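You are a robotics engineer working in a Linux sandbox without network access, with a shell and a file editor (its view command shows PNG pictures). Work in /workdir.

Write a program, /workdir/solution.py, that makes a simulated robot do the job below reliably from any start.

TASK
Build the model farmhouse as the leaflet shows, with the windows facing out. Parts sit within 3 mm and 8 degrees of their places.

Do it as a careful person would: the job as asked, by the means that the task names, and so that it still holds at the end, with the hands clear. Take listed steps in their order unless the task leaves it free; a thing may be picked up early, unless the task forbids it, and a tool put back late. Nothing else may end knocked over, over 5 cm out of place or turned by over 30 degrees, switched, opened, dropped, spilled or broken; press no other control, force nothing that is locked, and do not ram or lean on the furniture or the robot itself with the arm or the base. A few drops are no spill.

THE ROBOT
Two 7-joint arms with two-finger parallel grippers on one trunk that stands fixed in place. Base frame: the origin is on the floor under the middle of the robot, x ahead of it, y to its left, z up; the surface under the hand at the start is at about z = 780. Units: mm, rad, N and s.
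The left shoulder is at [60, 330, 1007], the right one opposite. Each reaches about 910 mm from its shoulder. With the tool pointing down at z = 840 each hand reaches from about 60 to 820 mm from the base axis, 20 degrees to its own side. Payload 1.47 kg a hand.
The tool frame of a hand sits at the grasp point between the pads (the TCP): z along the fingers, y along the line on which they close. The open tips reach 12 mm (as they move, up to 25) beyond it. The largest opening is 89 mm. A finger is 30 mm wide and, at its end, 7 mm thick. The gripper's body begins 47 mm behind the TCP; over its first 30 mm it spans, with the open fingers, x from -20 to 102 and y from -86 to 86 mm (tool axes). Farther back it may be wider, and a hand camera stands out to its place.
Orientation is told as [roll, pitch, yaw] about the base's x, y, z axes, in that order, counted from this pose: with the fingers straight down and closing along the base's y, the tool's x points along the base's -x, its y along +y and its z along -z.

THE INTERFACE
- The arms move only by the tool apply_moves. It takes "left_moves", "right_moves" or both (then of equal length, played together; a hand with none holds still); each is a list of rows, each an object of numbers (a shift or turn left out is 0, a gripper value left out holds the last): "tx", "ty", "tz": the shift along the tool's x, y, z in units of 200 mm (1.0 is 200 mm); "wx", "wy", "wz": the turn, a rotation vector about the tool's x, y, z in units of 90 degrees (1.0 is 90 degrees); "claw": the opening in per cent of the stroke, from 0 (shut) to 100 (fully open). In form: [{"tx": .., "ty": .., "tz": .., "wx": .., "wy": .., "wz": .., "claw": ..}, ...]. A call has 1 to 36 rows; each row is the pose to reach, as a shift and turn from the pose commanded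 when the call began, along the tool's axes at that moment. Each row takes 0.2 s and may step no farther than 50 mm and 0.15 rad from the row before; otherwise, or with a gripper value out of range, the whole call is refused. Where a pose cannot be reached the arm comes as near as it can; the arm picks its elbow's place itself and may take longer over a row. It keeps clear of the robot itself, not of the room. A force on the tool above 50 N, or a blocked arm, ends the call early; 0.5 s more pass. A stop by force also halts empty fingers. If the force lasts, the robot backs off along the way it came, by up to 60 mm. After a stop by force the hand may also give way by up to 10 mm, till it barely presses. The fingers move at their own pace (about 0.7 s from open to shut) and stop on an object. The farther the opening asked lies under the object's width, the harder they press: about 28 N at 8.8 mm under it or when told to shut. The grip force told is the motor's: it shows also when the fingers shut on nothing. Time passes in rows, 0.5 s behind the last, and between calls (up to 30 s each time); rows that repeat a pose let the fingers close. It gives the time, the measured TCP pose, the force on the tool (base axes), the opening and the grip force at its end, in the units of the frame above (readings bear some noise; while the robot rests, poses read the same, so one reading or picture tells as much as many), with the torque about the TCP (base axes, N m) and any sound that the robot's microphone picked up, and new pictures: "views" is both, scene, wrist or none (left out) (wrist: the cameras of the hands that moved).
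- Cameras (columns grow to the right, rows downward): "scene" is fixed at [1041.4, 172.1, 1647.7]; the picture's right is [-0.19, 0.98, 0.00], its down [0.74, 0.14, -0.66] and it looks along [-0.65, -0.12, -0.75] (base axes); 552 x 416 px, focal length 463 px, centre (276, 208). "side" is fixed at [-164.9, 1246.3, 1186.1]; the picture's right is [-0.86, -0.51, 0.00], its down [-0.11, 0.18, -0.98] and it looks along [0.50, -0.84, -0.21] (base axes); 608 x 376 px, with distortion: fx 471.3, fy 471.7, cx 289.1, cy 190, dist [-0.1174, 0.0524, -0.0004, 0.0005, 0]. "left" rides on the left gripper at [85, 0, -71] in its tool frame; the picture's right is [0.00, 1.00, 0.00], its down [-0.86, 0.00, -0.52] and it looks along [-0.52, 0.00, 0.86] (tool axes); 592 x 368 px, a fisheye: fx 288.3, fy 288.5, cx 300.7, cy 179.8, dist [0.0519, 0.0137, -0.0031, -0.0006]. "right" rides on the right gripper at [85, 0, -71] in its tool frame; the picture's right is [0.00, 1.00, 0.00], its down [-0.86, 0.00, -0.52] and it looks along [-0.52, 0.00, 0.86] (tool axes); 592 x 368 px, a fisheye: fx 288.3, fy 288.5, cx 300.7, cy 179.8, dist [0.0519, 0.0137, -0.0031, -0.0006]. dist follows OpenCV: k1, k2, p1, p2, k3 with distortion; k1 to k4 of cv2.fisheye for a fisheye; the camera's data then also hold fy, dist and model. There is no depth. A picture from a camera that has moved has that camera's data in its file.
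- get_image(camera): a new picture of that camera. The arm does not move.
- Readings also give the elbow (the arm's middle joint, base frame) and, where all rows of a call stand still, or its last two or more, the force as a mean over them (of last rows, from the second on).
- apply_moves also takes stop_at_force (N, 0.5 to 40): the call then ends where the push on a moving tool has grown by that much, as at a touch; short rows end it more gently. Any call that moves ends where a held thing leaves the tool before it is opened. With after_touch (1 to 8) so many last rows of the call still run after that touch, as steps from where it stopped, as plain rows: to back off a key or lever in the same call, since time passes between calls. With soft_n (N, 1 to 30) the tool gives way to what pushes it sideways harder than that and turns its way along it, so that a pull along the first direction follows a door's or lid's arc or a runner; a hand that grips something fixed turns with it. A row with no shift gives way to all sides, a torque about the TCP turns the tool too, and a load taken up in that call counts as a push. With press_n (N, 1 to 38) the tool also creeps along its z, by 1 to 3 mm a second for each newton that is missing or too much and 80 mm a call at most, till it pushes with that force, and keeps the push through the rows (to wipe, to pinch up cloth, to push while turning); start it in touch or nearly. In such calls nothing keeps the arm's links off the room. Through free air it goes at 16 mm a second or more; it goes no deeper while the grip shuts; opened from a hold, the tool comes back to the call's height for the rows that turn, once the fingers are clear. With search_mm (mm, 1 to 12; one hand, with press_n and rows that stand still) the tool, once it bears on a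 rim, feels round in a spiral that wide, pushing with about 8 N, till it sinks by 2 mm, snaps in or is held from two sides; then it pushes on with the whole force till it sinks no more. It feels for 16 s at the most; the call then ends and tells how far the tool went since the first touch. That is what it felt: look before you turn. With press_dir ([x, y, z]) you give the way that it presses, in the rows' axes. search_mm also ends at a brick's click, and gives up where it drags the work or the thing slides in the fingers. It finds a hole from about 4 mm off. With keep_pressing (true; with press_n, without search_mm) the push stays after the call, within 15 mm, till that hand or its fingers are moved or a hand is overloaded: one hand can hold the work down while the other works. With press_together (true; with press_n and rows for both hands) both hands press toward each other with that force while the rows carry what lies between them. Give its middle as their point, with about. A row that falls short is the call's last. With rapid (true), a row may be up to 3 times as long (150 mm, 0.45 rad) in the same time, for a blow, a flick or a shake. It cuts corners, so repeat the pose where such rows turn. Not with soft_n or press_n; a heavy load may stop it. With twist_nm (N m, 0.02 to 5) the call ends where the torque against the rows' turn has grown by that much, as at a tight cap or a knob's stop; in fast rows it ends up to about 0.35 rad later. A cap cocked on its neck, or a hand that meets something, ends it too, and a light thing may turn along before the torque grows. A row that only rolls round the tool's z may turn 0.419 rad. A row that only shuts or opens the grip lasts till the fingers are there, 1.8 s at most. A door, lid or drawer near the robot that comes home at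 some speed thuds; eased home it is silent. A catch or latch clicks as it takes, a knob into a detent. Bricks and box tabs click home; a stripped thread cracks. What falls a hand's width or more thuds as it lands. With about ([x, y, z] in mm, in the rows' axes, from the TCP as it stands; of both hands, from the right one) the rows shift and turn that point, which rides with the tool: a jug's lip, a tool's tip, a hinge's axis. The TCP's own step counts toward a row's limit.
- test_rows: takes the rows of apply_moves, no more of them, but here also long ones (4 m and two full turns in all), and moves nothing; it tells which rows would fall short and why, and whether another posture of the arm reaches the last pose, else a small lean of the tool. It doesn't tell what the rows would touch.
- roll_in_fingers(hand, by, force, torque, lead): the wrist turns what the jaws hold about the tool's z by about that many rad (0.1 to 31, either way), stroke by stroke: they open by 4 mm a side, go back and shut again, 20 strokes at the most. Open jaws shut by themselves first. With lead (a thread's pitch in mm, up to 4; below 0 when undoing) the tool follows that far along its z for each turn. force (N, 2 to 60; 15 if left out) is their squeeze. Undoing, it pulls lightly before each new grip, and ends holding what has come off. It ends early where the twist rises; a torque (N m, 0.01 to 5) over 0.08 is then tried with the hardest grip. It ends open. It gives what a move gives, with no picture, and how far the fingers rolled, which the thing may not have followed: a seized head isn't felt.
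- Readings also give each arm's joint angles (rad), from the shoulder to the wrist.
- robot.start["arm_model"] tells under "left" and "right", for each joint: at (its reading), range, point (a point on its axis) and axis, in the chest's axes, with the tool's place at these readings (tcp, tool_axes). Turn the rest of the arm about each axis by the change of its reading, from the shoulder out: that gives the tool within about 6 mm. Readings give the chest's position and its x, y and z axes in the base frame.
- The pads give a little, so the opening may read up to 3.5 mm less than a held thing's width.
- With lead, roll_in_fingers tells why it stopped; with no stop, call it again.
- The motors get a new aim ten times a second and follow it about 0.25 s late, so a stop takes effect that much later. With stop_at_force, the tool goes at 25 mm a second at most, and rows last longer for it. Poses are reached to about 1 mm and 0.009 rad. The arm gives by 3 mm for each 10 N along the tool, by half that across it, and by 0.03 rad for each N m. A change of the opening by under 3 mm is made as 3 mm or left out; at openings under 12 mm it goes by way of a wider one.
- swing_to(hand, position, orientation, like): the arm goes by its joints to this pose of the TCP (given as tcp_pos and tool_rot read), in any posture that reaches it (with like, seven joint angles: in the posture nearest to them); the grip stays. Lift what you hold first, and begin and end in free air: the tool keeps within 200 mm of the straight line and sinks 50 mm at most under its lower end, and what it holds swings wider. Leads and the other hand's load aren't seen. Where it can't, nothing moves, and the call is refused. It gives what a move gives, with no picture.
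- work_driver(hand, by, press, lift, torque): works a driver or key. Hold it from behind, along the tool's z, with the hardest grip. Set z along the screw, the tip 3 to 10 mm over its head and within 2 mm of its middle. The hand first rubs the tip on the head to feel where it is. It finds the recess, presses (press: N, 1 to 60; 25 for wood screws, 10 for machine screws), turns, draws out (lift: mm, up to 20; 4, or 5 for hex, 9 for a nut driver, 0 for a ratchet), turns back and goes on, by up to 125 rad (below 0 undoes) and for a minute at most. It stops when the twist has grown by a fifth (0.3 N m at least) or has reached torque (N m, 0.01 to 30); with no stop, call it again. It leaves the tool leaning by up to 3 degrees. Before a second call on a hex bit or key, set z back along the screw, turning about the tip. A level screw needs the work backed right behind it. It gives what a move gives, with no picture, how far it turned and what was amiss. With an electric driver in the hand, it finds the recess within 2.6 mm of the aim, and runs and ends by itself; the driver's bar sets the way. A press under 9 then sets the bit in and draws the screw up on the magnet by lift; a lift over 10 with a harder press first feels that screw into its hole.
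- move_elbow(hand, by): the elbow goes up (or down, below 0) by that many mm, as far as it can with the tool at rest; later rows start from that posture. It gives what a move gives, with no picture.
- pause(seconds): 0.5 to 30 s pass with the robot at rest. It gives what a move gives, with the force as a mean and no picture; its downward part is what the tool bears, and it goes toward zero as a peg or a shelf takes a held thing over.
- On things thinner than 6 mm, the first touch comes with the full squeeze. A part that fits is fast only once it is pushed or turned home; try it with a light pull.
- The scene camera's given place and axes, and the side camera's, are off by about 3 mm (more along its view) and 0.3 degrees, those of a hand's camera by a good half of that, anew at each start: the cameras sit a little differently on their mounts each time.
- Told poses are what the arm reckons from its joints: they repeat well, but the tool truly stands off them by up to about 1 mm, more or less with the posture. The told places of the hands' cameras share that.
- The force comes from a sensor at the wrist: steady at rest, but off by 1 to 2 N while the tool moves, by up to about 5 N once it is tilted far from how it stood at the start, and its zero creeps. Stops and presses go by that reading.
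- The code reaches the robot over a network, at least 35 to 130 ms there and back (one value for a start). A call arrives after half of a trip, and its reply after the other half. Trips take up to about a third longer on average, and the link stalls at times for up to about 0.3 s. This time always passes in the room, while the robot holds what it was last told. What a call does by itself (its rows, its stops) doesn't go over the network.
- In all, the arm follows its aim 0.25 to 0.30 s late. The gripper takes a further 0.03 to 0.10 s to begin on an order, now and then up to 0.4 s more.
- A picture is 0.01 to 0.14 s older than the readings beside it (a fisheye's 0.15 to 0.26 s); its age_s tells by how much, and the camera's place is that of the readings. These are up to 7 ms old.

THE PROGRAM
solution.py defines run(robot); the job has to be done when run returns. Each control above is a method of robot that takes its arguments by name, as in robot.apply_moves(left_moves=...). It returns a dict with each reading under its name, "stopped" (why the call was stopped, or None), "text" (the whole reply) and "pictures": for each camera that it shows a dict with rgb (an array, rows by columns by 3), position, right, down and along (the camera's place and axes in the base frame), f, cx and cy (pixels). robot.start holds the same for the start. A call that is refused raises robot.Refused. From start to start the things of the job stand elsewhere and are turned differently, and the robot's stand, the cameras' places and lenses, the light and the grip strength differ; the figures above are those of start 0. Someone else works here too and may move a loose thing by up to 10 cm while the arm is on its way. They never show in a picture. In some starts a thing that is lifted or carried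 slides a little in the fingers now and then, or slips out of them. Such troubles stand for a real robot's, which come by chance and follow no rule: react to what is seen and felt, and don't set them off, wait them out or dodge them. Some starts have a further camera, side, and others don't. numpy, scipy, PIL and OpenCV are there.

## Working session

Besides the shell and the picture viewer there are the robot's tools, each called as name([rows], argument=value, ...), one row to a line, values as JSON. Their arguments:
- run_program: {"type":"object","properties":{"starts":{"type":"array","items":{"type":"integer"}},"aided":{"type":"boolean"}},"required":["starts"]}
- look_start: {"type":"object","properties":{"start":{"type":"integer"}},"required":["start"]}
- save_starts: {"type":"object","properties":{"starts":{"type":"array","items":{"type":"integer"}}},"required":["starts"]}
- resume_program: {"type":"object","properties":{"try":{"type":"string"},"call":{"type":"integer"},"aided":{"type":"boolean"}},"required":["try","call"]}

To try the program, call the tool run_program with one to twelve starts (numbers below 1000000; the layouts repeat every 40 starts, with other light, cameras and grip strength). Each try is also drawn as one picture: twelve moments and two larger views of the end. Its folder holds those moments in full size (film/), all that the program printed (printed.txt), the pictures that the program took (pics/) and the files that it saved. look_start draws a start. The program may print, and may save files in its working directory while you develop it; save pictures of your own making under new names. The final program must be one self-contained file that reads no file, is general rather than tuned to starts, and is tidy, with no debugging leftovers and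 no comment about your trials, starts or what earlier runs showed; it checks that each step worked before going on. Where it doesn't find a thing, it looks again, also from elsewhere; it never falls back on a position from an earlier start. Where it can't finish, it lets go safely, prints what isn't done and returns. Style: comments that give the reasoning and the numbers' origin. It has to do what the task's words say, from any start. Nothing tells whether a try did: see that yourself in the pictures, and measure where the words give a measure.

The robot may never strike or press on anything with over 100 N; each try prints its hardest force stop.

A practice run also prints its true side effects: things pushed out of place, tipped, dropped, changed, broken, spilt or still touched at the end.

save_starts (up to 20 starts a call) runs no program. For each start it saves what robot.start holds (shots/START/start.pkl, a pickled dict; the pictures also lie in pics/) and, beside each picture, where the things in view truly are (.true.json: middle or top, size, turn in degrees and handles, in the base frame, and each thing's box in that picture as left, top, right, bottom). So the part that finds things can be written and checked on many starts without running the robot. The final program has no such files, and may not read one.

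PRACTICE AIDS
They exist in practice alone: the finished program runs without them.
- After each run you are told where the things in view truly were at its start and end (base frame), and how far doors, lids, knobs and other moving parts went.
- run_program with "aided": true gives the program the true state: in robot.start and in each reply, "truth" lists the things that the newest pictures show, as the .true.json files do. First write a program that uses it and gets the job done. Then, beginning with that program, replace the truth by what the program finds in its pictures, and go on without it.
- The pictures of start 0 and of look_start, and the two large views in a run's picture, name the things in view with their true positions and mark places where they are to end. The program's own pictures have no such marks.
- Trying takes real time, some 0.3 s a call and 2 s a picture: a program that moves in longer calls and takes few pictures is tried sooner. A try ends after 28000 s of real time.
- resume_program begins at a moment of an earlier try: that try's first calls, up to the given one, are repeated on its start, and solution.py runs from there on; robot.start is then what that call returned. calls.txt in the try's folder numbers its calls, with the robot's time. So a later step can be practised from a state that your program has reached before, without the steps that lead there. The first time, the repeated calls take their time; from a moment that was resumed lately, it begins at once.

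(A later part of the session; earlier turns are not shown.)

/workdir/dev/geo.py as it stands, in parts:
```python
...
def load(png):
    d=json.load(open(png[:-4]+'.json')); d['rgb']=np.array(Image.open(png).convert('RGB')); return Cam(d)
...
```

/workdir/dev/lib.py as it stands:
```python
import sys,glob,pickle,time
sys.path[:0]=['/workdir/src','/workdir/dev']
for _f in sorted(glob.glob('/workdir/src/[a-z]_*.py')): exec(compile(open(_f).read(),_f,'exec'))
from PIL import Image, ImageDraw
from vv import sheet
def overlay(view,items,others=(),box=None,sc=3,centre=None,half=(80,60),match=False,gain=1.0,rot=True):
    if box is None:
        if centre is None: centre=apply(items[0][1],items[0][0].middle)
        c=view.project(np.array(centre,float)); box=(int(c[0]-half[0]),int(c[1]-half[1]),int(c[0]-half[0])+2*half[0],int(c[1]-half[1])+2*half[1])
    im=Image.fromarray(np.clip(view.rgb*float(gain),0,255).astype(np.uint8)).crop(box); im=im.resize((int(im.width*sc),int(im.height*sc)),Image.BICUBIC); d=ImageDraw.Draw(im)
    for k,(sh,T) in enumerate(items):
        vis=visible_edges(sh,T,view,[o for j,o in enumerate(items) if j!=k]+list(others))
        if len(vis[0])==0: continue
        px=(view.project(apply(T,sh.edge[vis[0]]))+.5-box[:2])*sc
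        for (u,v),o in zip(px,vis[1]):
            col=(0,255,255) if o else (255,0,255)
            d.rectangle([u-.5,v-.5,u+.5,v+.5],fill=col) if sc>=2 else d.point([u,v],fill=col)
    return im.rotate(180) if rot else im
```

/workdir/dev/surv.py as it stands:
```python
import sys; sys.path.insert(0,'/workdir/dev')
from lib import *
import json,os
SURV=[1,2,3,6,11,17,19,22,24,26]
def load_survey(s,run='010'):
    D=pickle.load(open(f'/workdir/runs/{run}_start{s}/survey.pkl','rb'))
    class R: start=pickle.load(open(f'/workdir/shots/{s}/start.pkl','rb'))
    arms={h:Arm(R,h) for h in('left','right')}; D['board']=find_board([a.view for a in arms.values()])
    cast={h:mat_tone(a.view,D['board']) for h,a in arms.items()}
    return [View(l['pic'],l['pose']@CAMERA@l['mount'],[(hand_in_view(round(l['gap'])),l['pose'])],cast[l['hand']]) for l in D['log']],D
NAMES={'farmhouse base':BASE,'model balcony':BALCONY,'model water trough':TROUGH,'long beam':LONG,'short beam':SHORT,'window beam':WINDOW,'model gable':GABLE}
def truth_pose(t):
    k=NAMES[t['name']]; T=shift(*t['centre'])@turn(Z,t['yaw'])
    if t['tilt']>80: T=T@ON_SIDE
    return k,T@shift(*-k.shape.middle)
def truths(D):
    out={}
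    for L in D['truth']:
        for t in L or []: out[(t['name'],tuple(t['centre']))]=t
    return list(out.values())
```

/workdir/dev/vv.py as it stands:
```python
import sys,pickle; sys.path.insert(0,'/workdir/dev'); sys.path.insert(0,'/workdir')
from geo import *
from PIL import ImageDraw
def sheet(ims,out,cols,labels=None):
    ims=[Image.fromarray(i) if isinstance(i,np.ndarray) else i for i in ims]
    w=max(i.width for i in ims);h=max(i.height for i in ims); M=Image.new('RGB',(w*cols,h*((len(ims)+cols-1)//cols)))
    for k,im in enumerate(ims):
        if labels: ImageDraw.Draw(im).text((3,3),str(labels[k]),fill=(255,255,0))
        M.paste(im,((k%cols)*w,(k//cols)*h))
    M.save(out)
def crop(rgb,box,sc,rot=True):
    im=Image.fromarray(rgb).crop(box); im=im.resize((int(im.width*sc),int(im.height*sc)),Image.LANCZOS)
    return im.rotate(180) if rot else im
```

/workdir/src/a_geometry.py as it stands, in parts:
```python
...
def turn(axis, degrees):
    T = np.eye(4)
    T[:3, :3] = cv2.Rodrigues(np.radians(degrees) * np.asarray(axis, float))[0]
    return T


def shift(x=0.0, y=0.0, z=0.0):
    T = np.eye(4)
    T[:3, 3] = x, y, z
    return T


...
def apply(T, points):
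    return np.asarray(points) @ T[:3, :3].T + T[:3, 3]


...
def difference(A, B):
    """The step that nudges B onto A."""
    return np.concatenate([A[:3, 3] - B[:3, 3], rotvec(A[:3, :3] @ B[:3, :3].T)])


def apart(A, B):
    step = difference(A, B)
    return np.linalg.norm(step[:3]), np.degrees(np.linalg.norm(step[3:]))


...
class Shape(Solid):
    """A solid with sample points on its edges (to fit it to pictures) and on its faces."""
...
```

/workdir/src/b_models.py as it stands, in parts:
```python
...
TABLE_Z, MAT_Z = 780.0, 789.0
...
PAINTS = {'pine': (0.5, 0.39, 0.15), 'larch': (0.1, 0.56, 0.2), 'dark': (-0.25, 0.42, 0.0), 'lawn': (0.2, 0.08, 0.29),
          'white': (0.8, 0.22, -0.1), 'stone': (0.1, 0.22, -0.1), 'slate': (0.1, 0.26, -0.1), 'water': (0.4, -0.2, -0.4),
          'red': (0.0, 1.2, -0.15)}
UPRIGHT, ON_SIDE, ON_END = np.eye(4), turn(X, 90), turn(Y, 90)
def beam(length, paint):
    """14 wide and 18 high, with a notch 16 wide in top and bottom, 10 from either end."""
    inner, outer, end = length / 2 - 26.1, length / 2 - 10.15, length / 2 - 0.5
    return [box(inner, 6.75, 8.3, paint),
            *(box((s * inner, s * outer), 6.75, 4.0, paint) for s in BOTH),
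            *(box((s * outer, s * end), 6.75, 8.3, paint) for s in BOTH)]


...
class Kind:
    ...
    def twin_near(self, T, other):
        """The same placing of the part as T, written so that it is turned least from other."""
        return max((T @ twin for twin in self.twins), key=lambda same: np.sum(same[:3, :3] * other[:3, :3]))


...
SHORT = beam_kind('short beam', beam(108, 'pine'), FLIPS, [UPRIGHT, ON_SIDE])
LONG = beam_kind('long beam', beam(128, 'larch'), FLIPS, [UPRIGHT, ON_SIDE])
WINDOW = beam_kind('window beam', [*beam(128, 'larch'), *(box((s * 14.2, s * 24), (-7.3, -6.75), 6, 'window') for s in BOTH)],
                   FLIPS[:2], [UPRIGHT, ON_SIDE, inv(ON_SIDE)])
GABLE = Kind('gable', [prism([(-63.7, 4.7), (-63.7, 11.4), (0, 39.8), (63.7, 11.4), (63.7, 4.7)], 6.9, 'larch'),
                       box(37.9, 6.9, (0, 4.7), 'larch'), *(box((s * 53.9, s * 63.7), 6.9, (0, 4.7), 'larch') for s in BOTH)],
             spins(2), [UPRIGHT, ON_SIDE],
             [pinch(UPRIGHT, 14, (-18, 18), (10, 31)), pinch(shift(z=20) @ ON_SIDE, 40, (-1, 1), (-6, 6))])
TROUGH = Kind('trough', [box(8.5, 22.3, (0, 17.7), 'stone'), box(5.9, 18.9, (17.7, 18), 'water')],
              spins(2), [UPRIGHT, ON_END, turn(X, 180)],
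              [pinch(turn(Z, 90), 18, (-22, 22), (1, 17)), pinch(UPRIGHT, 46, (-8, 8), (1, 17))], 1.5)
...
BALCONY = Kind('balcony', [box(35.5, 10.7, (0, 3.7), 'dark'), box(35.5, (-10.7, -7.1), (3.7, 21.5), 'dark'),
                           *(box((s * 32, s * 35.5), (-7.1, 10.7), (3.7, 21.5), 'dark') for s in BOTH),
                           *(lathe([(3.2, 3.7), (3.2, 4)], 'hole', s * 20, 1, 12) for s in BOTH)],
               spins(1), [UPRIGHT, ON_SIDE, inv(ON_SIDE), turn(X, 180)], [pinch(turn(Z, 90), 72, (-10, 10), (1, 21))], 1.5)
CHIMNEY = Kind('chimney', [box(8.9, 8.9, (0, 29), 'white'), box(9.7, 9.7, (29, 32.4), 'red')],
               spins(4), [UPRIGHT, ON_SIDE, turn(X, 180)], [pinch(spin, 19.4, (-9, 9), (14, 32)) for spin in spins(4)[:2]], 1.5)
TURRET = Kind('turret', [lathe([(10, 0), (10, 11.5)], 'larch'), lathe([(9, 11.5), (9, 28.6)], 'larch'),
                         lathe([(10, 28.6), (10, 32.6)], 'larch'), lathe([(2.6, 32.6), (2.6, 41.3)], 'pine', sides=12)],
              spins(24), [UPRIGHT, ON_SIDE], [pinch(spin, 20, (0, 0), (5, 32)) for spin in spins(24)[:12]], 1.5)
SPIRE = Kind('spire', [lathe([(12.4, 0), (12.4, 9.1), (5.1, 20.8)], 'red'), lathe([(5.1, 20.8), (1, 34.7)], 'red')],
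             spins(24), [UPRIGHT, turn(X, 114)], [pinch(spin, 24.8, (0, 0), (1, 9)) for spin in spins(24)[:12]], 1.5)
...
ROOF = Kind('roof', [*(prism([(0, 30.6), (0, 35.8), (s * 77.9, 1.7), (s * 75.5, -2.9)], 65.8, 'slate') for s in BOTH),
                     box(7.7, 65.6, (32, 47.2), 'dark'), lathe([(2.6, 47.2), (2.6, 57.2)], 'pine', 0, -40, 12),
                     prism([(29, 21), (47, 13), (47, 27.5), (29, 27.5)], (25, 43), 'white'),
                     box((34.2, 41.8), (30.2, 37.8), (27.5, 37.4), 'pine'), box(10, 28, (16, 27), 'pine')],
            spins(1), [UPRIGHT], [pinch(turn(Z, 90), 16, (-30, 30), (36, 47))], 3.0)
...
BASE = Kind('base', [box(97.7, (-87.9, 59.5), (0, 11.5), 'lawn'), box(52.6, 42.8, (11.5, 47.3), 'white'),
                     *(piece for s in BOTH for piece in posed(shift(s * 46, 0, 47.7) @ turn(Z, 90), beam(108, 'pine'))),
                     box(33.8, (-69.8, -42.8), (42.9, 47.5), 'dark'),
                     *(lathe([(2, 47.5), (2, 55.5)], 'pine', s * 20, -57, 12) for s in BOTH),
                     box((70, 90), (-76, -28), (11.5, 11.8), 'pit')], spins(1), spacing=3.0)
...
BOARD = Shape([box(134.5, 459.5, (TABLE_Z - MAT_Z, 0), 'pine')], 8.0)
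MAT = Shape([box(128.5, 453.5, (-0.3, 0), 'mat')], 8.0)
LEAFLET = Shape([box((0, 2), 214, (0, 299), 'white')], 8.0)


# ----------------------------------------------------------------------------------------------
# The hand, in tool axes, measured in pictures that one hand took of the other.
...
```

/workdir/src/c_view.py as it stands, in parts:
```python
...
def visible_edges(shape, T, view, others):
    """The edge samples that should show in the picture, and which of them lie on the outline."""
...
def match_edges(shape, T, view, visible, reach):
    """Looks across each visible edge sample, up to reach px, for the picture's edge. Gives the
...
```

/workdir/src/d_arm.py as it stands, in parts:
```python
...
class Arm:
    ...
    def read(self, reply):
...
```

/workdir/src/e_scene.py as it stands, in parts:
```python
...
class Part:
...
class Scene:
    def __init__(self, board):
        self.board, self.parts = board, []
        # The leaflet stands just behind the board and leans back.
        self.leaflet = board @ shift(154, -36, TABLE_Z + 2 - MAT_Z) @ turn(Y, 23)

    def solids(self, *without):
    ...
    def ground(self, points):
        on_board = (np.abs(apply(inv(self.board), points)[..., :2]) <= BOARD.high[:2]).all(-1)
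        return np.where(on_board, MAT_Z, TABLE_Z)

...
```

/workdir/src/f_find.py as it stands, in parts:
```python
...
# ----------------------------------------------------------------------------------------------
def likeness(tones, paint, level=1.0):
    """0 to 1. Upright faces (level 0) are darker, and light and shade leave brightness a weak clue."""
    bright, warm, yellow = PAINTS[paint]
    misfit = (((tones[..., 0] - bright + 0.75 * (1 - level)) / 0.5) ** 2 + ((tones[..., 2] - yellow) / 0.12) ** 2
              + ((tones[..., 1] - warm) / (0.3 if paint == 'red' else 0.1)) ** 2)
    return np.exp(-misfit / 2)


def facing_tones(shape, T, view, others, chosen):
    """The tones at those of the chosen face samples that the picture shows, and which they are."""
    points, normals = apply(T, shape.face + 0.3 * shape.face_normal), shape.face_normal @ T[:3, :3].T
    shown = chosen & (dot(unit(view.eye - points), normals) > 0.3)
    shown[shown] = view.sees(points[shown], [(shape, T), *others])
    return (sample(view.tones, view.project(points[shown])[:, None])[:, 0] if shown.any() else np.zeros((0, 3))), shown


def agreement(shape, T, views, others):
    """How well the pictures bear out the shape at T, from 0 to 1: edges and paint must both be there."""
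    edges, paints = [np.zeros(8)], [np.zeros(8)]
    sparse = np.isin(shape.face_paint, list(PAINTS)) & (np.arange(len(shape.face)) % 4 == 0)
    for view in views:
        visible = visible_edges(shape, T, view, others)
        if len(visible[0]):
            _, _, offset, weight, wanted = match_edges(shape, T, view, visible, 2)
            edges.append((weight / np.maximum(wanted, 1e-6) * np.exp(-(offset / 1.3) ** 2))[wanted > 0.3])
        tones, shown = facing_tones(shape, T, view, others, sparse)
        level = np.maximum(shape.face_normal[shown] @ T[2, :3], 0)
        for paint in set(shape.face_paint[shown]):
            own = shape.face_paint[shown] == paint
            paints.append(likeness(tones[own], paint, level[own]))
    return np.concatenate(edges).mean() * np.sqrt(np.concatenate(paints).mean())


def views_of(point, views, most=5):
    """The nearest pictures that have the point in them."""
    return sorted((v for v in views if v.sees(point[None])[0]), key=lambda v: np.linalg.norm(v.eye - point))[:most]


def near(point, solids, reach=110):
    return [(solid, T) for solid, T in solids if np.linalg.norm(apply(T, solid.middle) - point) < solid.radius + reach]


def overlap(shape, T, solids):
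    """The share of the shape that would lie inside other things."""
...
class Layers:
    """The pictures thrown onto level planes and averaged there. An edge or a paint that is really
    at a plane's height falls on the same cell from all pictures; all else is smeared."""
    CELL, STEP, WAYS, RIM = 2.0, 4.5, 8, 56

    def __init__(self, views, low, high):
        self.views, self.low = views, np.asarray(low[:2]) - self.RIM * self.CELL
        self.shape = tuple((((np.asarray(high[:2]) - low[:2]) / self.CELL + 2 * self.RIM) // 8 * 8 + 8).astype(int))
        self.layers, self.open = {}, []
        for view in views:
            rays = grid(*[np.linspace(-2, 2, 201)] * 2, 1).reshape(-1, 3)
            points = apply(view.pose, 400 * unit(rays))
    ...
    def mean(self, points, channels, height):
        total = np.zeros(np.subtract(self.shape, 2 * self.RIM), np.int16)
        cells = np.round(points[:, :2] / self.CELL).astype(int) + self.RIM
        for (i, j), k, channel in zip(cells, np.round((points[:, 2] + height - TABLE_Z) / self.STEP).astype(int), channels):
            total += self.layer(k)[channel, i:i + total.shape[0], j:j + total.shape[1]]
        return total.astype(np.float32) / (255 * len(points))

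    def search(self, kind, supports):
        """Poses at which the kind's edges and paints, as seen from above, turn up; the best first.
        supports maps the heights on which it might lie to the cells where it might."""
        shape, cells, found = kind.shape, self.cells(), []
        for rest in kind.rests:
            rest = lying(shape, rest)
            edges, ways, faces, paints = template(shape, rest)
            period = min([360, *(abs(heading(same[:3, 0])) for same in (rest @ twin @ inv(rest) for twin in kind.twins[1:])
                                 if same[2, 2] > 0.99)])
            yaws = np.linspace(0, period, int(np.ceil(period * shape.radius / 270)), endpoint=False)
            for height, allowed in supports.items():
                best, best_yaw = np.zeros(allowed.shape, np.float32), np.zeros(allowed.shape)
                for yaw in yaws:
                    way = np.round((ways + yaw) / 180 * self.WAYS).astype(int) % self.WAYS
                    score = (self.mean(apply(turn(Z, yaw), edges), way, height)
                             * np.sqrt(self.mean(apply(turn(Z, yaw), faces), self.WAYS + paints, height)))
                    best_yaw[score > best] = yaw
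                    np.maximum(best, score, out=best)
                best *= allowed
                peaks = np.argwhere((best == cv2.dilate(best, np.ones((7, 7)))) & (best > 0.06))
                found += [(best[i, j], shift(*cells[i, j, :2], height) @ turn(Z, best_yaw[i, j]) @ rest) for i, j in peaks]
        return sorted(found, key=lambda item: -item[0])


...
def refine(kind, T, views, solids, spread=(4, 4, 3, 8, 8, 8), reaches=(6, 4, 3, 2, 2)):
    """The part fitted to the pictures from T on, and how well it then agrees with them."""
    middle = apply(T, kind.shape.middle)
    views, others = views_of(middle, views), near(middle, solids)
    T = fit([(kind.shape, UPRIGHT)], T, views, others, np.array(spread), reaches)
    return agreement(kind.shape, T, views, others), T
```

View /workdir/pics/m1.png

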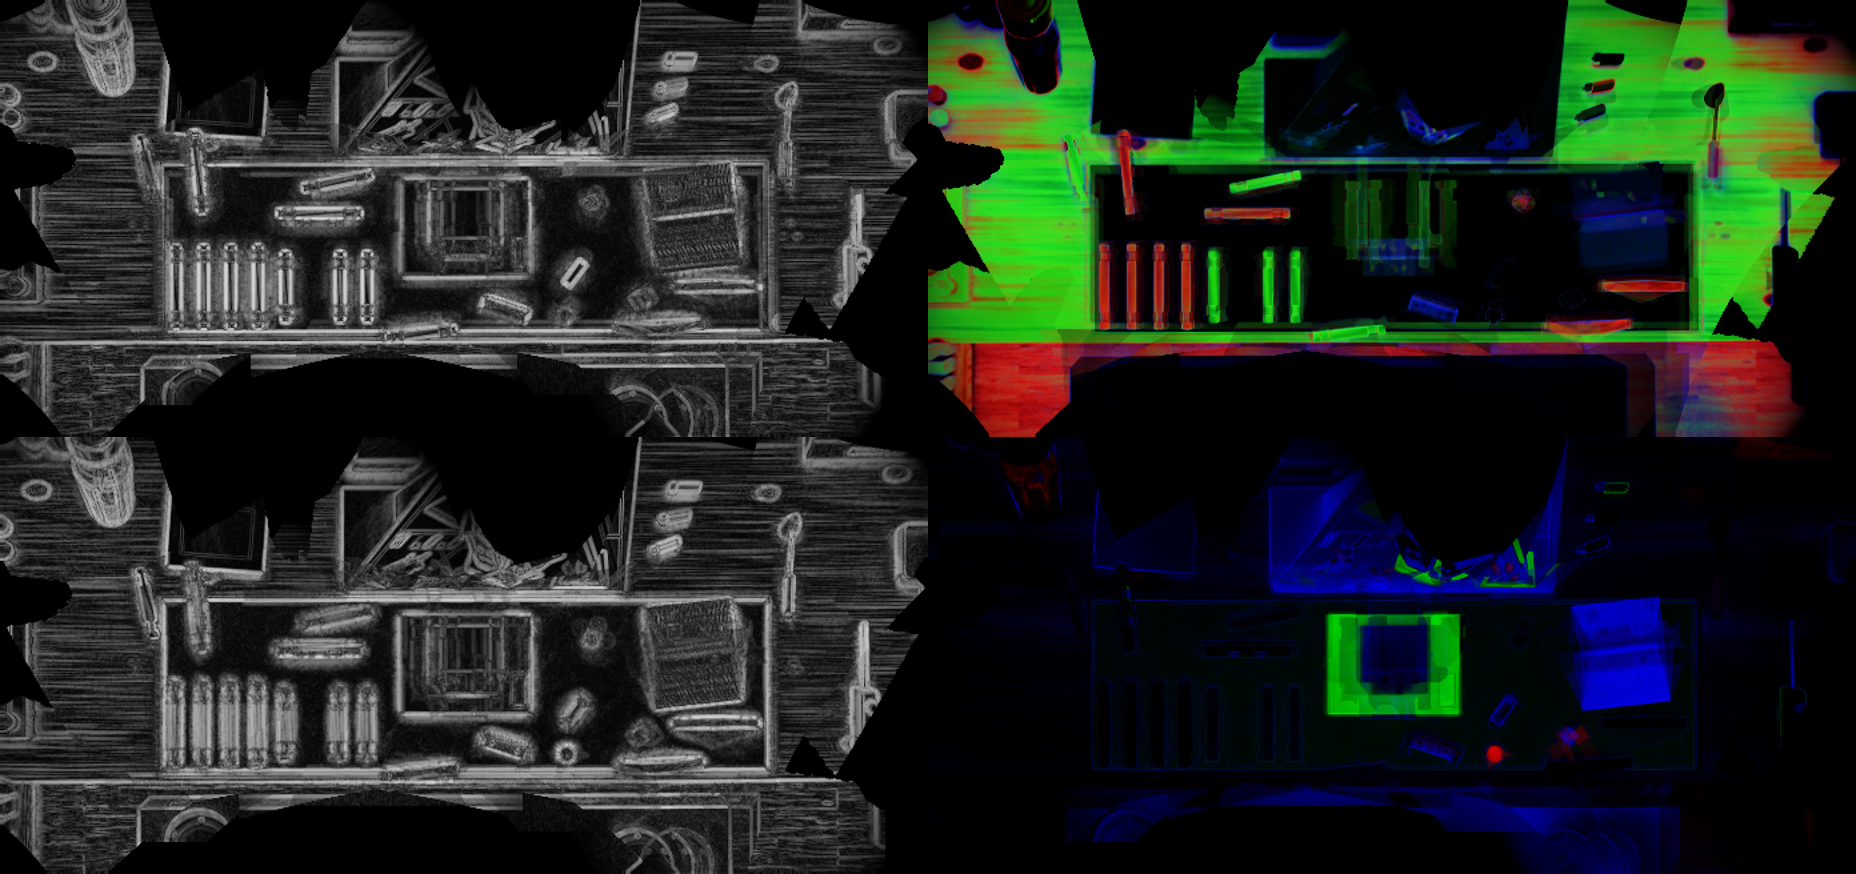

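```bash
cd /workdir; sed -i 's/2.0, 4.5, 8, 56/2.0, 4.5, 8, 64/' src/f_find.py; python /tmp/t9.py 11 & python /tmp/t9.py 6 > /tmp/o6; wait; cat /tmp/o6
```

```text
[369.13988283 -50.25632531 788.95230698] 0.05620711867746033
1.284386157989502 (np.int64(344), np.int64(712))
0.18300557136535645
base 1.1 0.6 347 0.46 0.51 400,-49,817 | 0.30 0.32 429,-49,817 | 0.26 0.19 413,-49,817 | 0.22 0.16 443,-50,817
roof 1.3 0.2 543 0.39 0.51 416,-390,820 | 0.22 0.23 419,-418,820 | 0.21 0.20 421,-430,819 | 0.16 0.13 385,-426,818
gable 0.3 0.3 1370 0.44 0.52 312,-424,808 | 0.34 0.46 251,-342,808 | 0.31 0.19 311,343,809 | 0.30 0.18 422,169,809 | 0.29 0.20 311,386,808 | 0.28 0.16 311,303,809
long beam 0.2 0.5 1173 0.45 0.46 311,261,798 | 0.43 0.45 311,384,798 | 0.43 0.47 311,343,798 | 0.43 0.43 311,302,798 | 0.40 0.40 421,169,797 | 0.38 0.32 311,384,798 | 0.38 0.22 311,343,798 | 0.37 0.16 306,303,797 | 0.37 0.26 421,169,797 | 0.37 0.20 311,261,797
short beam 0.2 0.4 1538 0.47 0.49 311,138,797 | 0.45 0.53 311,97,798 | 0.44 0.50 311,220,798 | 0.40 0.47 469,142,797 | 0.40 0.27 233,183,795 | 0.40 0.34 233,158,794 | 0.40 0.26 233,194,795 | 0.40 0.33 233,129,794 | 0.40 0.32 233,171,794 | 0.40 0.35 233,98,794 | 0.39 0.32 234,73,795 | 0.39 0.21 299,139,796
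balcony 0.5 0.2 2894 0.36 0.42 277,-109,799 | 0.34 0.44 277,-109,799 | 0.30 0.26 278,-109,799 | 0.30 0.27 278,-109,799
trough 0.2 0.1 1800 0.40 0.44 331,-213,797 | 0.35 0.21 508,-223,783 | 0.34 0.19 508,-203,785 | 0.32 0.17 508,-242,788
chimney 0.1 0.1 632 0.47 0.52 293,-312,805 | 0.23 0.11 486,-440,798 | 0.22 0.08 558,388,789 | 0.20 0.08 554,-276,789
turret 0.1 0.1 1109 0.37 0.10 248,-355,798 | 0.35 0.07 282,388,800 | 0.35 0.09 249,-332,800 | 0.34 0.09 249,-373,798
spire 0.2 0.1 24 0.36 0.56 266,-201,806 | 0.25 0.23 264,-209,791 | 0.24 0.16 258,-198,796 | 0.18 0.06 295,-315,800
[410.31562353  62.45100009 788.94769416] 0.04226131348645896
1.1911349296569824 (np.int64(344), np.int64(712))
0.18422889709472656
base 1.1 0.5 261 0.45 0.45 442,63,816 | 0.30 0.30 471,63,816 | 0.21 0.09 463,39,817 | 0.20 0.14 414,63,816
roof 1.4 0.3 378 0.42 0.49 457,-294,820 | 0.26 0.23 458,-321,820 | 0.19 0.12 474,-312,817 | 0.17 0.11 437,-312,818
gable 0.3 0.3 1332 0.39 0.42 355,-119,808 | 0.36 0.37 443,-428,787 | 0.33 0.17 464,282,809 | 0.32 0.19 352,456,809 | 0.32 0.20 463,448,810 | 0.31 0.18 463,454,809
long beam 0.2 0.5 1213 0.46 0.43 352,457,797 | 0.43 0.45 352,375,796 | 0.43 0.39 352,416,797 | 0.42 0.41 352,498,797 | 0.41 0.36 461,448,797 | 0.40 0.33 462,283,797 | 0.40 0.29 351,457,797 | 0.39 0.24 461,448,797 | 0.39 0.19 340,457,797 | 0.39 0.21 352,416,798
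short beam 0.2 0.5 1362 0.45 0.42 353,252,797 | 0.42 0.45 352,334,797 | 0.40 0.45 353,211,797 | 0.39 0.27 353,252,797 | 0.38 0.24 340,252,797 | 0.38 0.12 278,-282,787 | 0.38 0.45 329,288,796 | 0.38 0.12 278,-289,788 | 0.38 0.18 344,252,796 | 0.38 0.28 352,334,797 | 0.37 0.11 277,-326,783 | 0.36 0.16 340,334,796
balcony 0.5 0.2 2892 0.34 0.16 551,-155,790 | 0.34 0.14 551,-131,790 | 0.33 0.16 550,-59,791 | 0.33 0.15 550,-79,790
trough 0.2 0.1 1555 0.44 0.43 309,-284,797 | 0.34 0.31 308,-285,795 | 0.32 0.29 309,-284,798 | 0.31 0.20 556,-131,789
chimney 0.1 0.1 484 0.40 0.44 331,-22,804 | 0.22 0.12 605,483,783 | 0.19 0.10 572,-67,787 | 0.19 0.08 554,-117,788
turret 0.1 0.1 1121 0.38 0.07 330,502,798 | 0.34 0.06 375,501,798 | 0.34 0.05 380,415,799 | 0.33 0.11 339,512,798
spire 0.2 0.1 17 0.33 0.48 314,-214,806 | 0.20 0.14 318,-220,795 | 0.20 0.15 309,-206,798 | 0.19 0.05 333,-26,798
```

```bash
cd /workdir; python - <<'EOF'
s=open('src/f_find.py').read()
a=s.index("def agreement"); b=s.index("def views_of")
s=s[:a]+'''def agreement(shape, T, views, others):
    """How well the pictures bear out the shape at T: near 0.5 if it is there, and under 0.25 if not.
    It takes the paint and edges in all three directions, so that the table's rim is no beam."""
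    found, asked, paints = np.zeros(3), np.full(3, 2.0), [np.zeros(8)]
    sparse = np.isin(shape.face_paint, list(PAINTS)) & (np.arange(len(shape.face)) % 4 == 0)
    for view in views:
        visible = visible_edges(shape, T, view, others)
        if len(visible[0]):
            _, _, offset, weight, wanted = match_edges(shape, T, view, visible, 2)
            direction = np.abs(shape.edge_way[visible[0]]).argmax(1)
            found += np.bincount(direction, weight * np.exp(-(offset / 1.3) ** 2), 3)
            asked += np.bincount(direction, wanted, 3)
        tones, shown = facing_tones(shape, T, view, others, sparse)
        level = np.maximum(shape.face_normal[shown] @ T[2, :3], 0)
        for paint in set(shape.face_paint[shown]):
            own = shape.face_paint[shown] == paint
            paints.append(likeness(tones[own], paint, level[own]))
    edges = np.exp(np.average(np.log((found + 0.4) / asked), weights=np.sqrt(asked)))
    return edges * np.sqrt(np.concatenate(paints).mean())


'''+s[b:]
s=s.replace('''                    score = (self.mean(apply(turn(Z, yaw), edges), way, height)
                             * np.sqrt(self.mean(apply(turn(Z, yaw), faces), self.WAYS + paints, height)))
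''','''                    score = self.mean(apply(turn(Z, yaw), faces), self.WAYS + paints, height)
                    for group in (lengthwise, ~lengthwise):
                        score *= self.mean(apply(turn(Z, yaw), edges[group]), way[group], height)
''').replace('''            period = min(''','''            lengthwise = np.abs(ways % 180 - 90) < 45
            period = min(''').replace("(best > 0.06))","(best > 0.015))")
s+='''

def detect(scene, views, kinds, low, high):
    """Looks for parts of these kinds, one for each entry, between two corners. Adds them to the scene."""
    layers, added = Layers(views, low, high), []
    cells = layers.cells()
    for kind in dict.fromkeys(kinds):
        solids, wanted = scene.solids(), kinds.count(kind)
        tried, fitted = [], []
        for _, T in layers.search(kind, supports(scene, cells, kind)):
            if len(tried) >= 12 + 5 * wanted or len(tried) >= 3 + 2 * wanted and len(best_apart(kind, fitted, SURE)) >= wanted:
                break
            repeated = any(apart(kind.twin_near(T, U), U)[1] < 20 and np.linalg.norm(T[:3, 3] - U[:3, 3]) < 12 for U in tried)
            if not repeated and overlap(kind.shape, T, solids) < 0.1:
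                tried.append(T)
                score, T = refine(kind, T, views, solids)
                # A part that has slid off the rim leans, which the level template does not.
                if 0.4 * SURE < score < SURE:
                    score, T = max((score, T), *(refine(kind, rolled(kind, tried[-1], angle), views, solids) for angle in (-25, 25)),
                                   key=lambda item: item[0])
                if overlap(kind.shape, T, solids) < 0.1:
                    fitted.append((score, T))
        if DEBUG: print(kind.name, len(tried), ' '.join('%.2f' % agreement(kind.shape, T, views_of(apply(T, kind.shape.middle), views), solids) for T in best_apart(kind, fitted, 0.05)[:wanted + 2]), end='; ')
        for T in best_apart(kind, fitted, FOUND)[:wanted]:
            added.append(Part(kind, T))
            scene.parts.append(added[-1])
    return added


def rolled(kind, T, angle):
    middle = shift(*apply(T, kind.shape.middle))
    return middle @ turn(T[:3, np.argmax(kind.shape.high - kind.shape.low)], angle) @ inv(middle) @ T


def best_apart(kind, fitted, least):
    """The fitted poses that score enough, the best first, without those that lie in a better one."""
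    kept = []
    for score, T in sorted(fitted, key=lambda item: -item[0]):
        if score > least and overlap(kind.shape, T, [(kind.shape, U) for U in kept]) < 0.1:
            kept.append(T)
    return kept


def supports(scene, cells, kind):
    """For the table's and the mat's height, the cells at which a part's middle might lie on it."""
    on_board = (scene.ground(cells) == MAT_Z).astype(np.uint8)
    # The table ends 25 mm before the board, and nothing lies behind the leaflet.
    x, y = np.moveaxis(apply(inv(scene.board), cells)[..., :2], -1, 0)
    free = (x > BOARD.low[0] - 25) & ~((x > LEAFLET_PLACE[0, 3]) & (np.abs(y - LEAFLET_PLACE[1, 3]) < LEAFLET.high[1]))
    return {TABLE_Z: free & (cv2.erode(on_board, np.ones((5, 5))) == 0), MAT_Z: free & (cv2.dilate(on_board, np.ones((21, 21))) > 0)}
'''
s=s.replace('''def likeness(''','''FOUND, SURE = 0.25, 0.34
DEBUG = False


def likeness(''',1)
open('src/f_find.py','w').write(s)
s=open('src/e_scene.py').read()
s=s.replace('''        # The leaflet stands just behind the board and leans back.
        self.leaflet = board @ shift(154, -36, TABLE_Z + 2 - MAT_Z) @ turn(Y, 23)
''','''        self.leaflet = board @ LEAFLET_PLACE
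''')
open('src/e_scene.py','w').write(s)
s=open('src/b_models.py').read()
s=s.replace('''LEAFLET = Shape([box((0, 2), 214, (0, 299), 'white')], 8.0)
''','''LEAFLET = Shape([box((0, 2), 214, (0, 299), 'white')], 8.0)
LEAFLET_PLACE = shift(154, -36, TABLE_Z + 2 - MAT_Z) @ turn(Y, 23)
KIT = [BASE, ROOF, GABLE, GABLE, *[LONG] * 6, *[SHORT] * 6, BALCONY, TROUGH, CHIMNEY, TURRET, SPIRE]
''')
open('src/b_models.py','w').write(s)
EOF
cat > dev/tdet.py <<'EOF'
import sys; sys.path.insert(0,'/workdir/dev')
from surv import *
import lib; lib.DEBUG=True; cv2.setNumThreads(1)
for s in map(int,sys.argv[1:]):
    views,D=load_survey(s); B=D['board']; sc=Scene(B); t=time.time()
    detect(sc,views,KIT,B[:3,3]-[170,580,0],B[:3,3]+[250,580,0]); t=time.time()-t
    miss=[]
    for tr in truths(D):
        k=NAMES[tr['name']]; k=LONG if k is WINDOW else k; d=min([np.linalg.norm(p.middle-tr['centre']) for p in sc.parts if p.kind is k],default=999)
        if d>2.5: miss.append((tr['name'],tr['centre'],tr['tilt'],round(d)))
    Lf=fit([(LEAFLET,UPRIGHT)],sc.leaflet,views,[],[10,10,.5,.1,1,1],(12,8,5,3,2),frame=shift(*sc.leaflet[:3,3]))
    print('\n==',s,len(sc.parts),round(t),'s',miss,(difference(Lf,sc.leaflet)*[1,1,1,57,57,57]).round(1))
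    pickle.dump([(p.kind.name,p.pose) for p in sc.parts],open(f'/tmp/det{s}.pkl','wb'))
EOF
export OMP_NUM_THREADS=1 OPENBLAS_NUM_THREADS=1; python dev/tdet.py 1 2 3 6 11 > /tmp/o1 & python dev/tdet.py 17 19 22 24 26 > /tmp/o2; wait; cat /tmp/o1 /tmp/o2
```

```text
base 5 0.40; roof 5 0.44; gable 7 0.38 0.36 0.22 0.19; long beam 42 0.37 0.36 0.36 0.34 0.31 0.29; short beam 42 0.39 0.39 0.37 0.35 0.34 0.29 0.18 0.12; balcony 7 0.35 0.32 0.16; trough 17 0.30 0.11 0.10; chimney 9 0.33 0.18 0.13; turret 1 0.31; spire 1 0.44; 
== 1 21 18 s [('model balcony', [435.0, -332.0, 800.0], 0, 219)] [-1.3  7.1  0.4  0.1 -2.3 -0.9]
base 5 0.45; roof 4 0.48; gable 7 0.42 0.34 0.18 0.16; long beam 42 0.33 0.33 0.32 0.31 0.30 0.30; short beam 42 0.40 0.39 0.39 0.33 0.31 0.28 0.23 0.19; balcony 5 0.36; trough 5 0.35; chimney 5 0.50 0.12 0.10; turret 1 0.36; spire 1 0.46; 
== 2 21 17 s [] [-1.2  0.6 -1.2 -0.2 -0.3  0.1]
base 5 0.47; roof 5 0.50; gable 7 0.40 0.39 0.23 0.19; long beam 42 0.34 0.32 0.30 0.30 0.29 0.27; short beam 42 0.38 0.36 0.36 0.34 0.32 0.30 0.12 0.11; balcony 5 0.36 0.05; trough 17 0.27 0.20 0.12; chimney 5 0.41 0.15 0.15; turret 1 0.35; spire 1 0.45; 
== 3 21 18 s [] [-3.4 -4.8 -1.5  0.   0.3  0.6]
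base 5 0.43; roof 5 0.48 0.09; gable 7 0.37 0.35 0.18 0.16; long beam 42 0.36 0.35 0.33 0.33 0.31 0.29; short beam 42 0.39 0.38 0.37 0.35 0.33 0.25 0.14 0.13; balcony 5 0.41; trough 5 0.37; chimney 4 0.43 0.10 0.08; turret 1 0.30; spire 1 0.49; 
== 6 21 17 s [] [-2.2 -3.3  1.1 -0.2 -1.3 -0.2]
base 5 0.48; roof 5 0.48 0.13; gable 7 0.47 0.41 0.17 0.16; long beam 15 0.39 0.38 0.38 0.36 0.35 0.34; short beam 15 0.45 0.44 0.42 0.42 0.41 0.38; balcony 5 0.43; trough 5 0.41 0.06; chimney 5 0.46 0.15 0.13; turret 1 0.30; spire 1 0.57; 
== 11 21 12 s [] [-5.   0.1  1.5 -0.1 -0.7  0.6]
base 5 0.42; roof 4 0.49; gable 7 0.40 0.36 0.16 0.12; long beam 42 0.39 0.36 0.34 0.32 0.31 0.31; short beam 42 0.40 0.40 0.38 0.38 0.37 0.33 0.20 0.11; balcony 17 0.32 0.10 0.07; trough 5 0.35 0.11 0.09; chimney 5 0.43 0.08 0.08; turret 1 0.28; spire 1 0.43; 
== 17 21 18 s [] [-1.8  0.  -2.6 -0.  -0.7  0.9]
base 5 0.51; roof 5 0.58; gable 7 0.44 0.44 0.21 0.18; long beam 25 0.42 0.41 0.40 0.40 0.37 0.37; short beam 15 0.48 0.45 0.45 0.44 0.40 0.40; balcony 5 0.43 0.20; trough 5 0.34 0.09; chimney 5 0.44 0.20 0.13; turret 1 0.35; spire 1 0.51; 
== 19 21 14 s [] [-2.3 -4.6  1.   0.1  0.5  0.8]
base 5 0.50; roof 5 0.56; gable 7 0.43 0.39 0.15 0.10; long beam 42 0.37 0.36 0.35 0.35 0.33 0.30; short beam 42 0.48 0.47 0.43 0.39 0.39 0.23 0.17 0.15; balcony 5 0.43; trough 5 0.37 0.09; chimney 5 0.51 0.13 0.12; turret 1 0.38; spire 2 0.52; 
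== 22 20 18 s [('short beam', [385.0, 366.0, 796.0], 22, 182)] [-5.4  0.4  2.8  0.1  0.1  0.3]
base 5 0.44; roof 5 0.50 0.08; gable 7 0.45 0.45 0.15 0.14; long beam 42 0.34 0.33 0.32 0.32 0.30 0.15; short beam 42 0.42 0.40 0.38 0.37 0.34 0.22 0.13 0.11; balcony 5 0.39 0.17; trough 5 0.36 0.10; chimney 5 0.48 0.19 0.08; turret 1 0.35; spire 1 0.47; 
== 24 19 17 s [('long beam', [509.0, 448.0, 797.0], 8, 142), ('window beam', [368.0, 436.0, 798.0], 0, 3), ('short beam', [524.0, 311.0, 787.0], 90, 107)] [-3.5 -1.2 -2.3  0.  -0.4 -0.3]
base 5 0.48; roof 5 0.51; gable 7 0.45 0.44 0.16 0.16; long beam 42 0.40 0.38 0.38 0.34 0.33 0.28; short beam 15 0.49 0.43 0.43 0.42 0.42 0.37; balcony 5 0.48; trough 5 0.38 0.06; chimney 5 0.49 0.15 0.13; turret 1 0.31; spire 1 0.43; 
== 26 21 14 s [('long beam', [311.0, 371.0, 795.0], 15, 3)] [-4.  -1.9  2.   0.   0.2  0.2]/workdir/src/f_find.py:122: RuntimeWarning: invalid value encountered in divide
  return total.astype(np.float32) / (255 * len(points))
/workdir/src/f_find.py:122: RuntimeWarning: invalid value encountered in divide
  return total.astype(np.float32) / (255 * len(points))
```

```bash
cd /workdir; cat > /tmp/t10.py <<'EOF'
import sys; sys.path.insert(0,'/workdir/dev')
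from surv import *
K={k.name:k for k in KIT}
ims=[]
for s,c in ((1,None),(1,(435,-332,800)),(22,(385,366,796)),(24,(509,448,797)),(24,(524,311,787))):
    views,D=load_survey(s); parts=[(K[n].shape,T) for n,T in pickle.load(open(f'/tmp/det{s}.pkl','rb'))]
    if c is None: c=[T[:3,3] for sh,T in parts if sh is BALCONY.shape][0]; print(c)
    c=np.array(c,float); vs=views_of(c,views,4); print(len(vs))
    for v in (vs+vs)[:4]: ims.append(overlay(v,near(c,parts,60) or parts[:1],centre=c,half=(90,60),sc=2.4))
sheet(ims,'pics/m1.png',4)
EOF
python /tmp/t10.py
```

```text
[ 551.79144163 -518.14111784  802.05159526]
4
4
4
4
4
```

View /workdir/pics/m1.png

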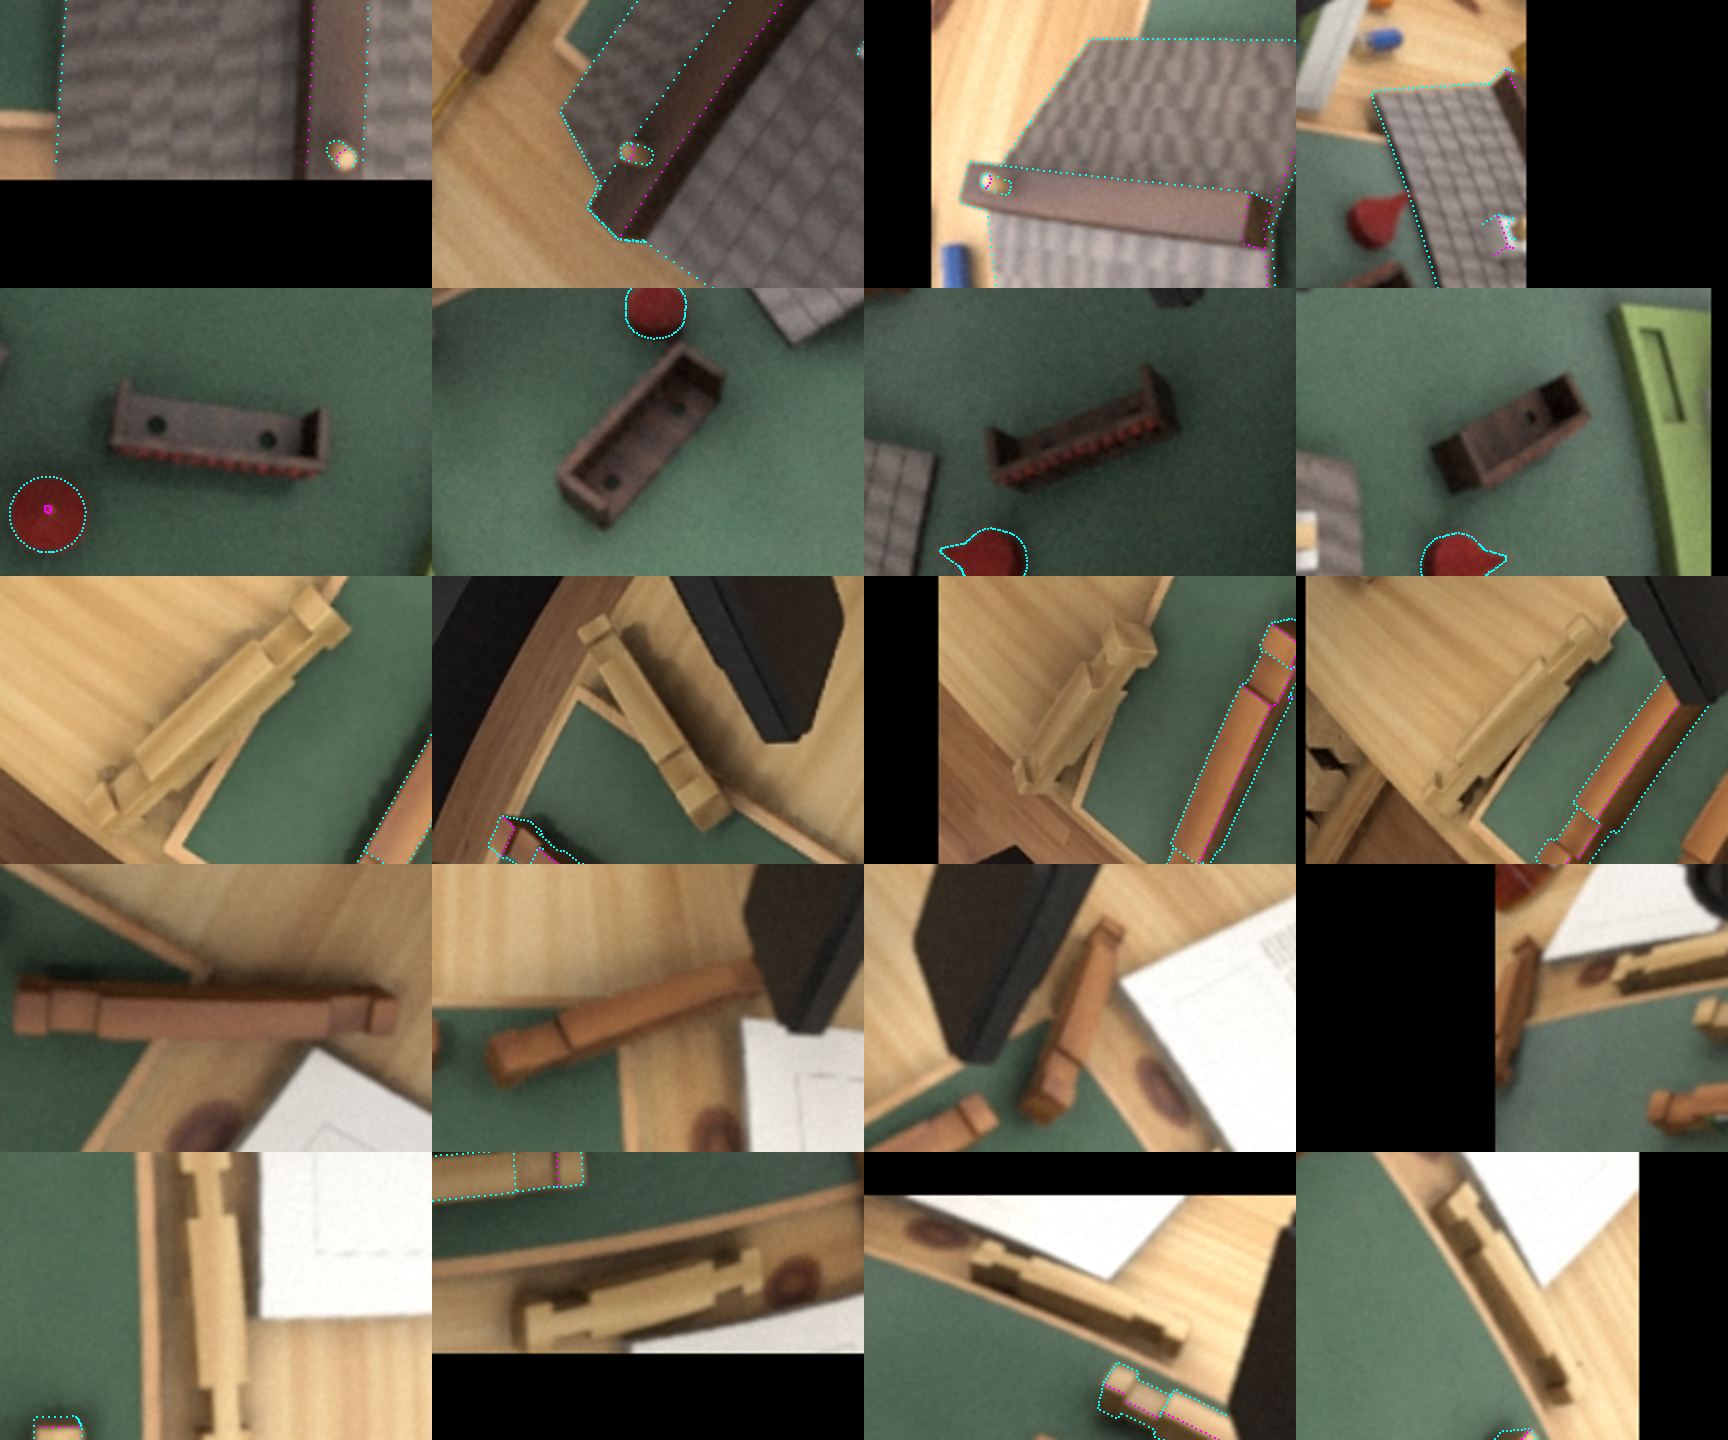

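```bash
cd /workdir; cat > /tmp/t11.py <<'EOF'
import sys; sys.path.insert(0,'/workdir/dev')
from surv import *
from collections import defaultdict
K={k.name:k for k in KIT}; S=defaultdict(list); C=defaultdict(list); rng=np.random.default_rng(0)
for s in SURV:
    views,D=load_survey(s); parts=[(K[n],T) for n,T in pickle.load(open(f'/tmp/det{s}.pkl','rb'))]
    for j,(k,T) in enumerate(parts):
        if s==1 and k is BALCONY: continue
        oth=[(q.shape,U) for i,(q,U) in enumerate(parts) if i!=j]; c=apply(T,k.shape.middle); oth=near(c,oth); sh=k.shape
        for v in views_of(c,views):
            vis=visible_edges(sh,T,v,oth)
            if not len(vis[0]): continue
            P,_,o,w,wa=match_edges(sh,T,v,vis,2); up=np.abs(sh.edge_way[vis[0]]@T[2,:3])>.7; low=P[:,2]<apply(T,sh.corners)[:,2].min()+2
            st=w/np.maximum(wa,1e-6)
            for i in range(len(P)):
                if wa[i]>0: S['vert' if up[i] else 'low' if low[i] else 'top',bool(vis[1][i]),bool(vis[2][i])].append((st[i],o[i]))
            tones,shown=facing_tones(sh,T,v,oth,np.ones(len(sh.face),bool)); lv=np.maximum(sh.face_normal[shown]@T[2,:3],0)
            for p in set(sh.face_paint[shown]):
                q=sh.face_paint[shown]==p; C[k.name.split()[0],p].append(np.c_[tones[q],lv[q]][::3])
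for k in sorted(S):
    a=np.array(S[k]); print(k,len(a),'st',np.percentile(a[:,0],[10,25,50,75]).round(2),'|o|',np.percentile(abs(a[a[:,0]>.2,1]),[50,75,90]).round(2))
for k in sorted(C):
    a=np.vstack(C[k]); out=[]
    for q in(a[:,3]>.7,a[:,3]<=.7):
        if q.sum()>30: out+=[np.median(a[q,:3],0).round(2),((np.percentile(a[q,:3],84,0)-np.percentile(a[q,:3],16,0))/2).round(2)]
    print(*k,*out)
EOF
python /tmp/t11.py
```

```text
('low', True, False) 24890 st [0.   0.53 0.69 0.79] |o| [0.37 0.7  1.22]
('low', True, True) 16212 st [0.45 0.71 0.84 0.89] |o| [0.66 1.39 1.95]
('top', False, False) 45142 st [0.56 0.8  0.87 0.89] |o| [0.32 0.57 0.93]
('top', True, False) 88048 st [0.18 0.65 0.81 0.88] |o| [0.33 0.63 1.05]
('top', True, True) 12509 st [0.37 0.72 0.84 0.88] |o| [0.53 1.11 1.8 ]
('vert', False, False) 5636 st [0.   0.   0.   0.62] |o| [0.79 1.48 2.15]
('vert', True, False) 20608 st [0.   0.   0.62 0.79] |o| [0.44 0.85 1.37]
('vert', True, True) 4304 st [0.   0.41 0.72 0.84] |o| [0.56 1.   1.56]
balcony dark [-0.38  0.39 -0.03] [0.29 0.07 0.04] [-1.06  0.46  0.04] [0.31 0.11 0.06]
balcony hole [-0.8   0.35  0.  ] [0.24 0.16 0.03]
base dark [-0.13  0.42 -0.02] [0.2  0.06 0.05] [-0.44  0.29  0.16] [0.58 0.09 0.19]
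base lawn [0.12 0.09 0.28] [0.26 0.02 0.03] [-0.62  0.04  0.32] [0.21 0.03 0.12]
base pine [0.42 0.39 0.14] [0.22 0.04 0.04] [-0.06  0.4   0.21] [0.27 0.06 0.12]
base pit [0.06 0.08 0.29] [0.29 0.02 0.04]
base white [ 0.73  0.23 -0.15] [0.17 0.02 0.02] [-0.02  0.22 -0.01] [0.23 0.03 0.05]
chimney red [ 0.    1.03 -0.11] [0.22 0.17 0.03] [-0.3   0.76 -0.09] [0.28 0.27 0.05]
chimney white [ 0.04  0.22 -0.11] [0.26 0.04 0.04]
gable larch [-0.    0.58  0.18] [0.21 0.05 0.08] [-0.7   0.61  0.25] [0.21 0.06 0.06]
long larch [0.04 0.56 0.17] [0.23 0.05 0.08] [-0.66  0.56  0.23] [0.33 0.15 0.11]
roof dark [-0.09  0.4  -0.07] [0.3  0.06 0.07] [-0.87  0.49  0.06] [0.23 0.05 0.06]
roof pine [0.47 0.37 0.08] [0.18 0.03 0.05] [-0.1   0.42  0.12] [0.31 0.05 0.08]
roof slate [ 0.09  0.29 -0.11] [0.22 0.02 0.02] [-0.49  0.26 -0.06] [0.27 0.04 0.03]
roof white [ 0.47  0.25 -0.14] [0.19 0.02 0.02] [-0.01  0.27 -0.12] [0.22 0.02 0.02]
short pine [0.48 0.38 0.13] [0.22 0.04 0.04] [-0.32  0.4   0.2 ] [0.29 0.06 0.06]
spire red [-0.51  1.15 -0.06] [0.26 0.22 0.04]
trough stone [ 0.13  0.18 -0.18] [0.22 0.09 0.08] [-0.63  0.24 -0.06] [0.25 0.06 0.04]
trough water [ 0.4  -0.18 -0.4 ] [0.18 0.12 0.05] [ 0.21  0.11 -0.26] [0.16 0.06 0.04]
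turret larch [-0.03  0.54  0.15] [0.24 0.06 0.07] [-0.81  0.56  0.25] [0.27 0.09 0.11]
turret pine [0.27 0.41 0.12] [0.22 0.06 0.05] [-0.02  0.48  0.2 ] [0.17 0.03 0.03]
```

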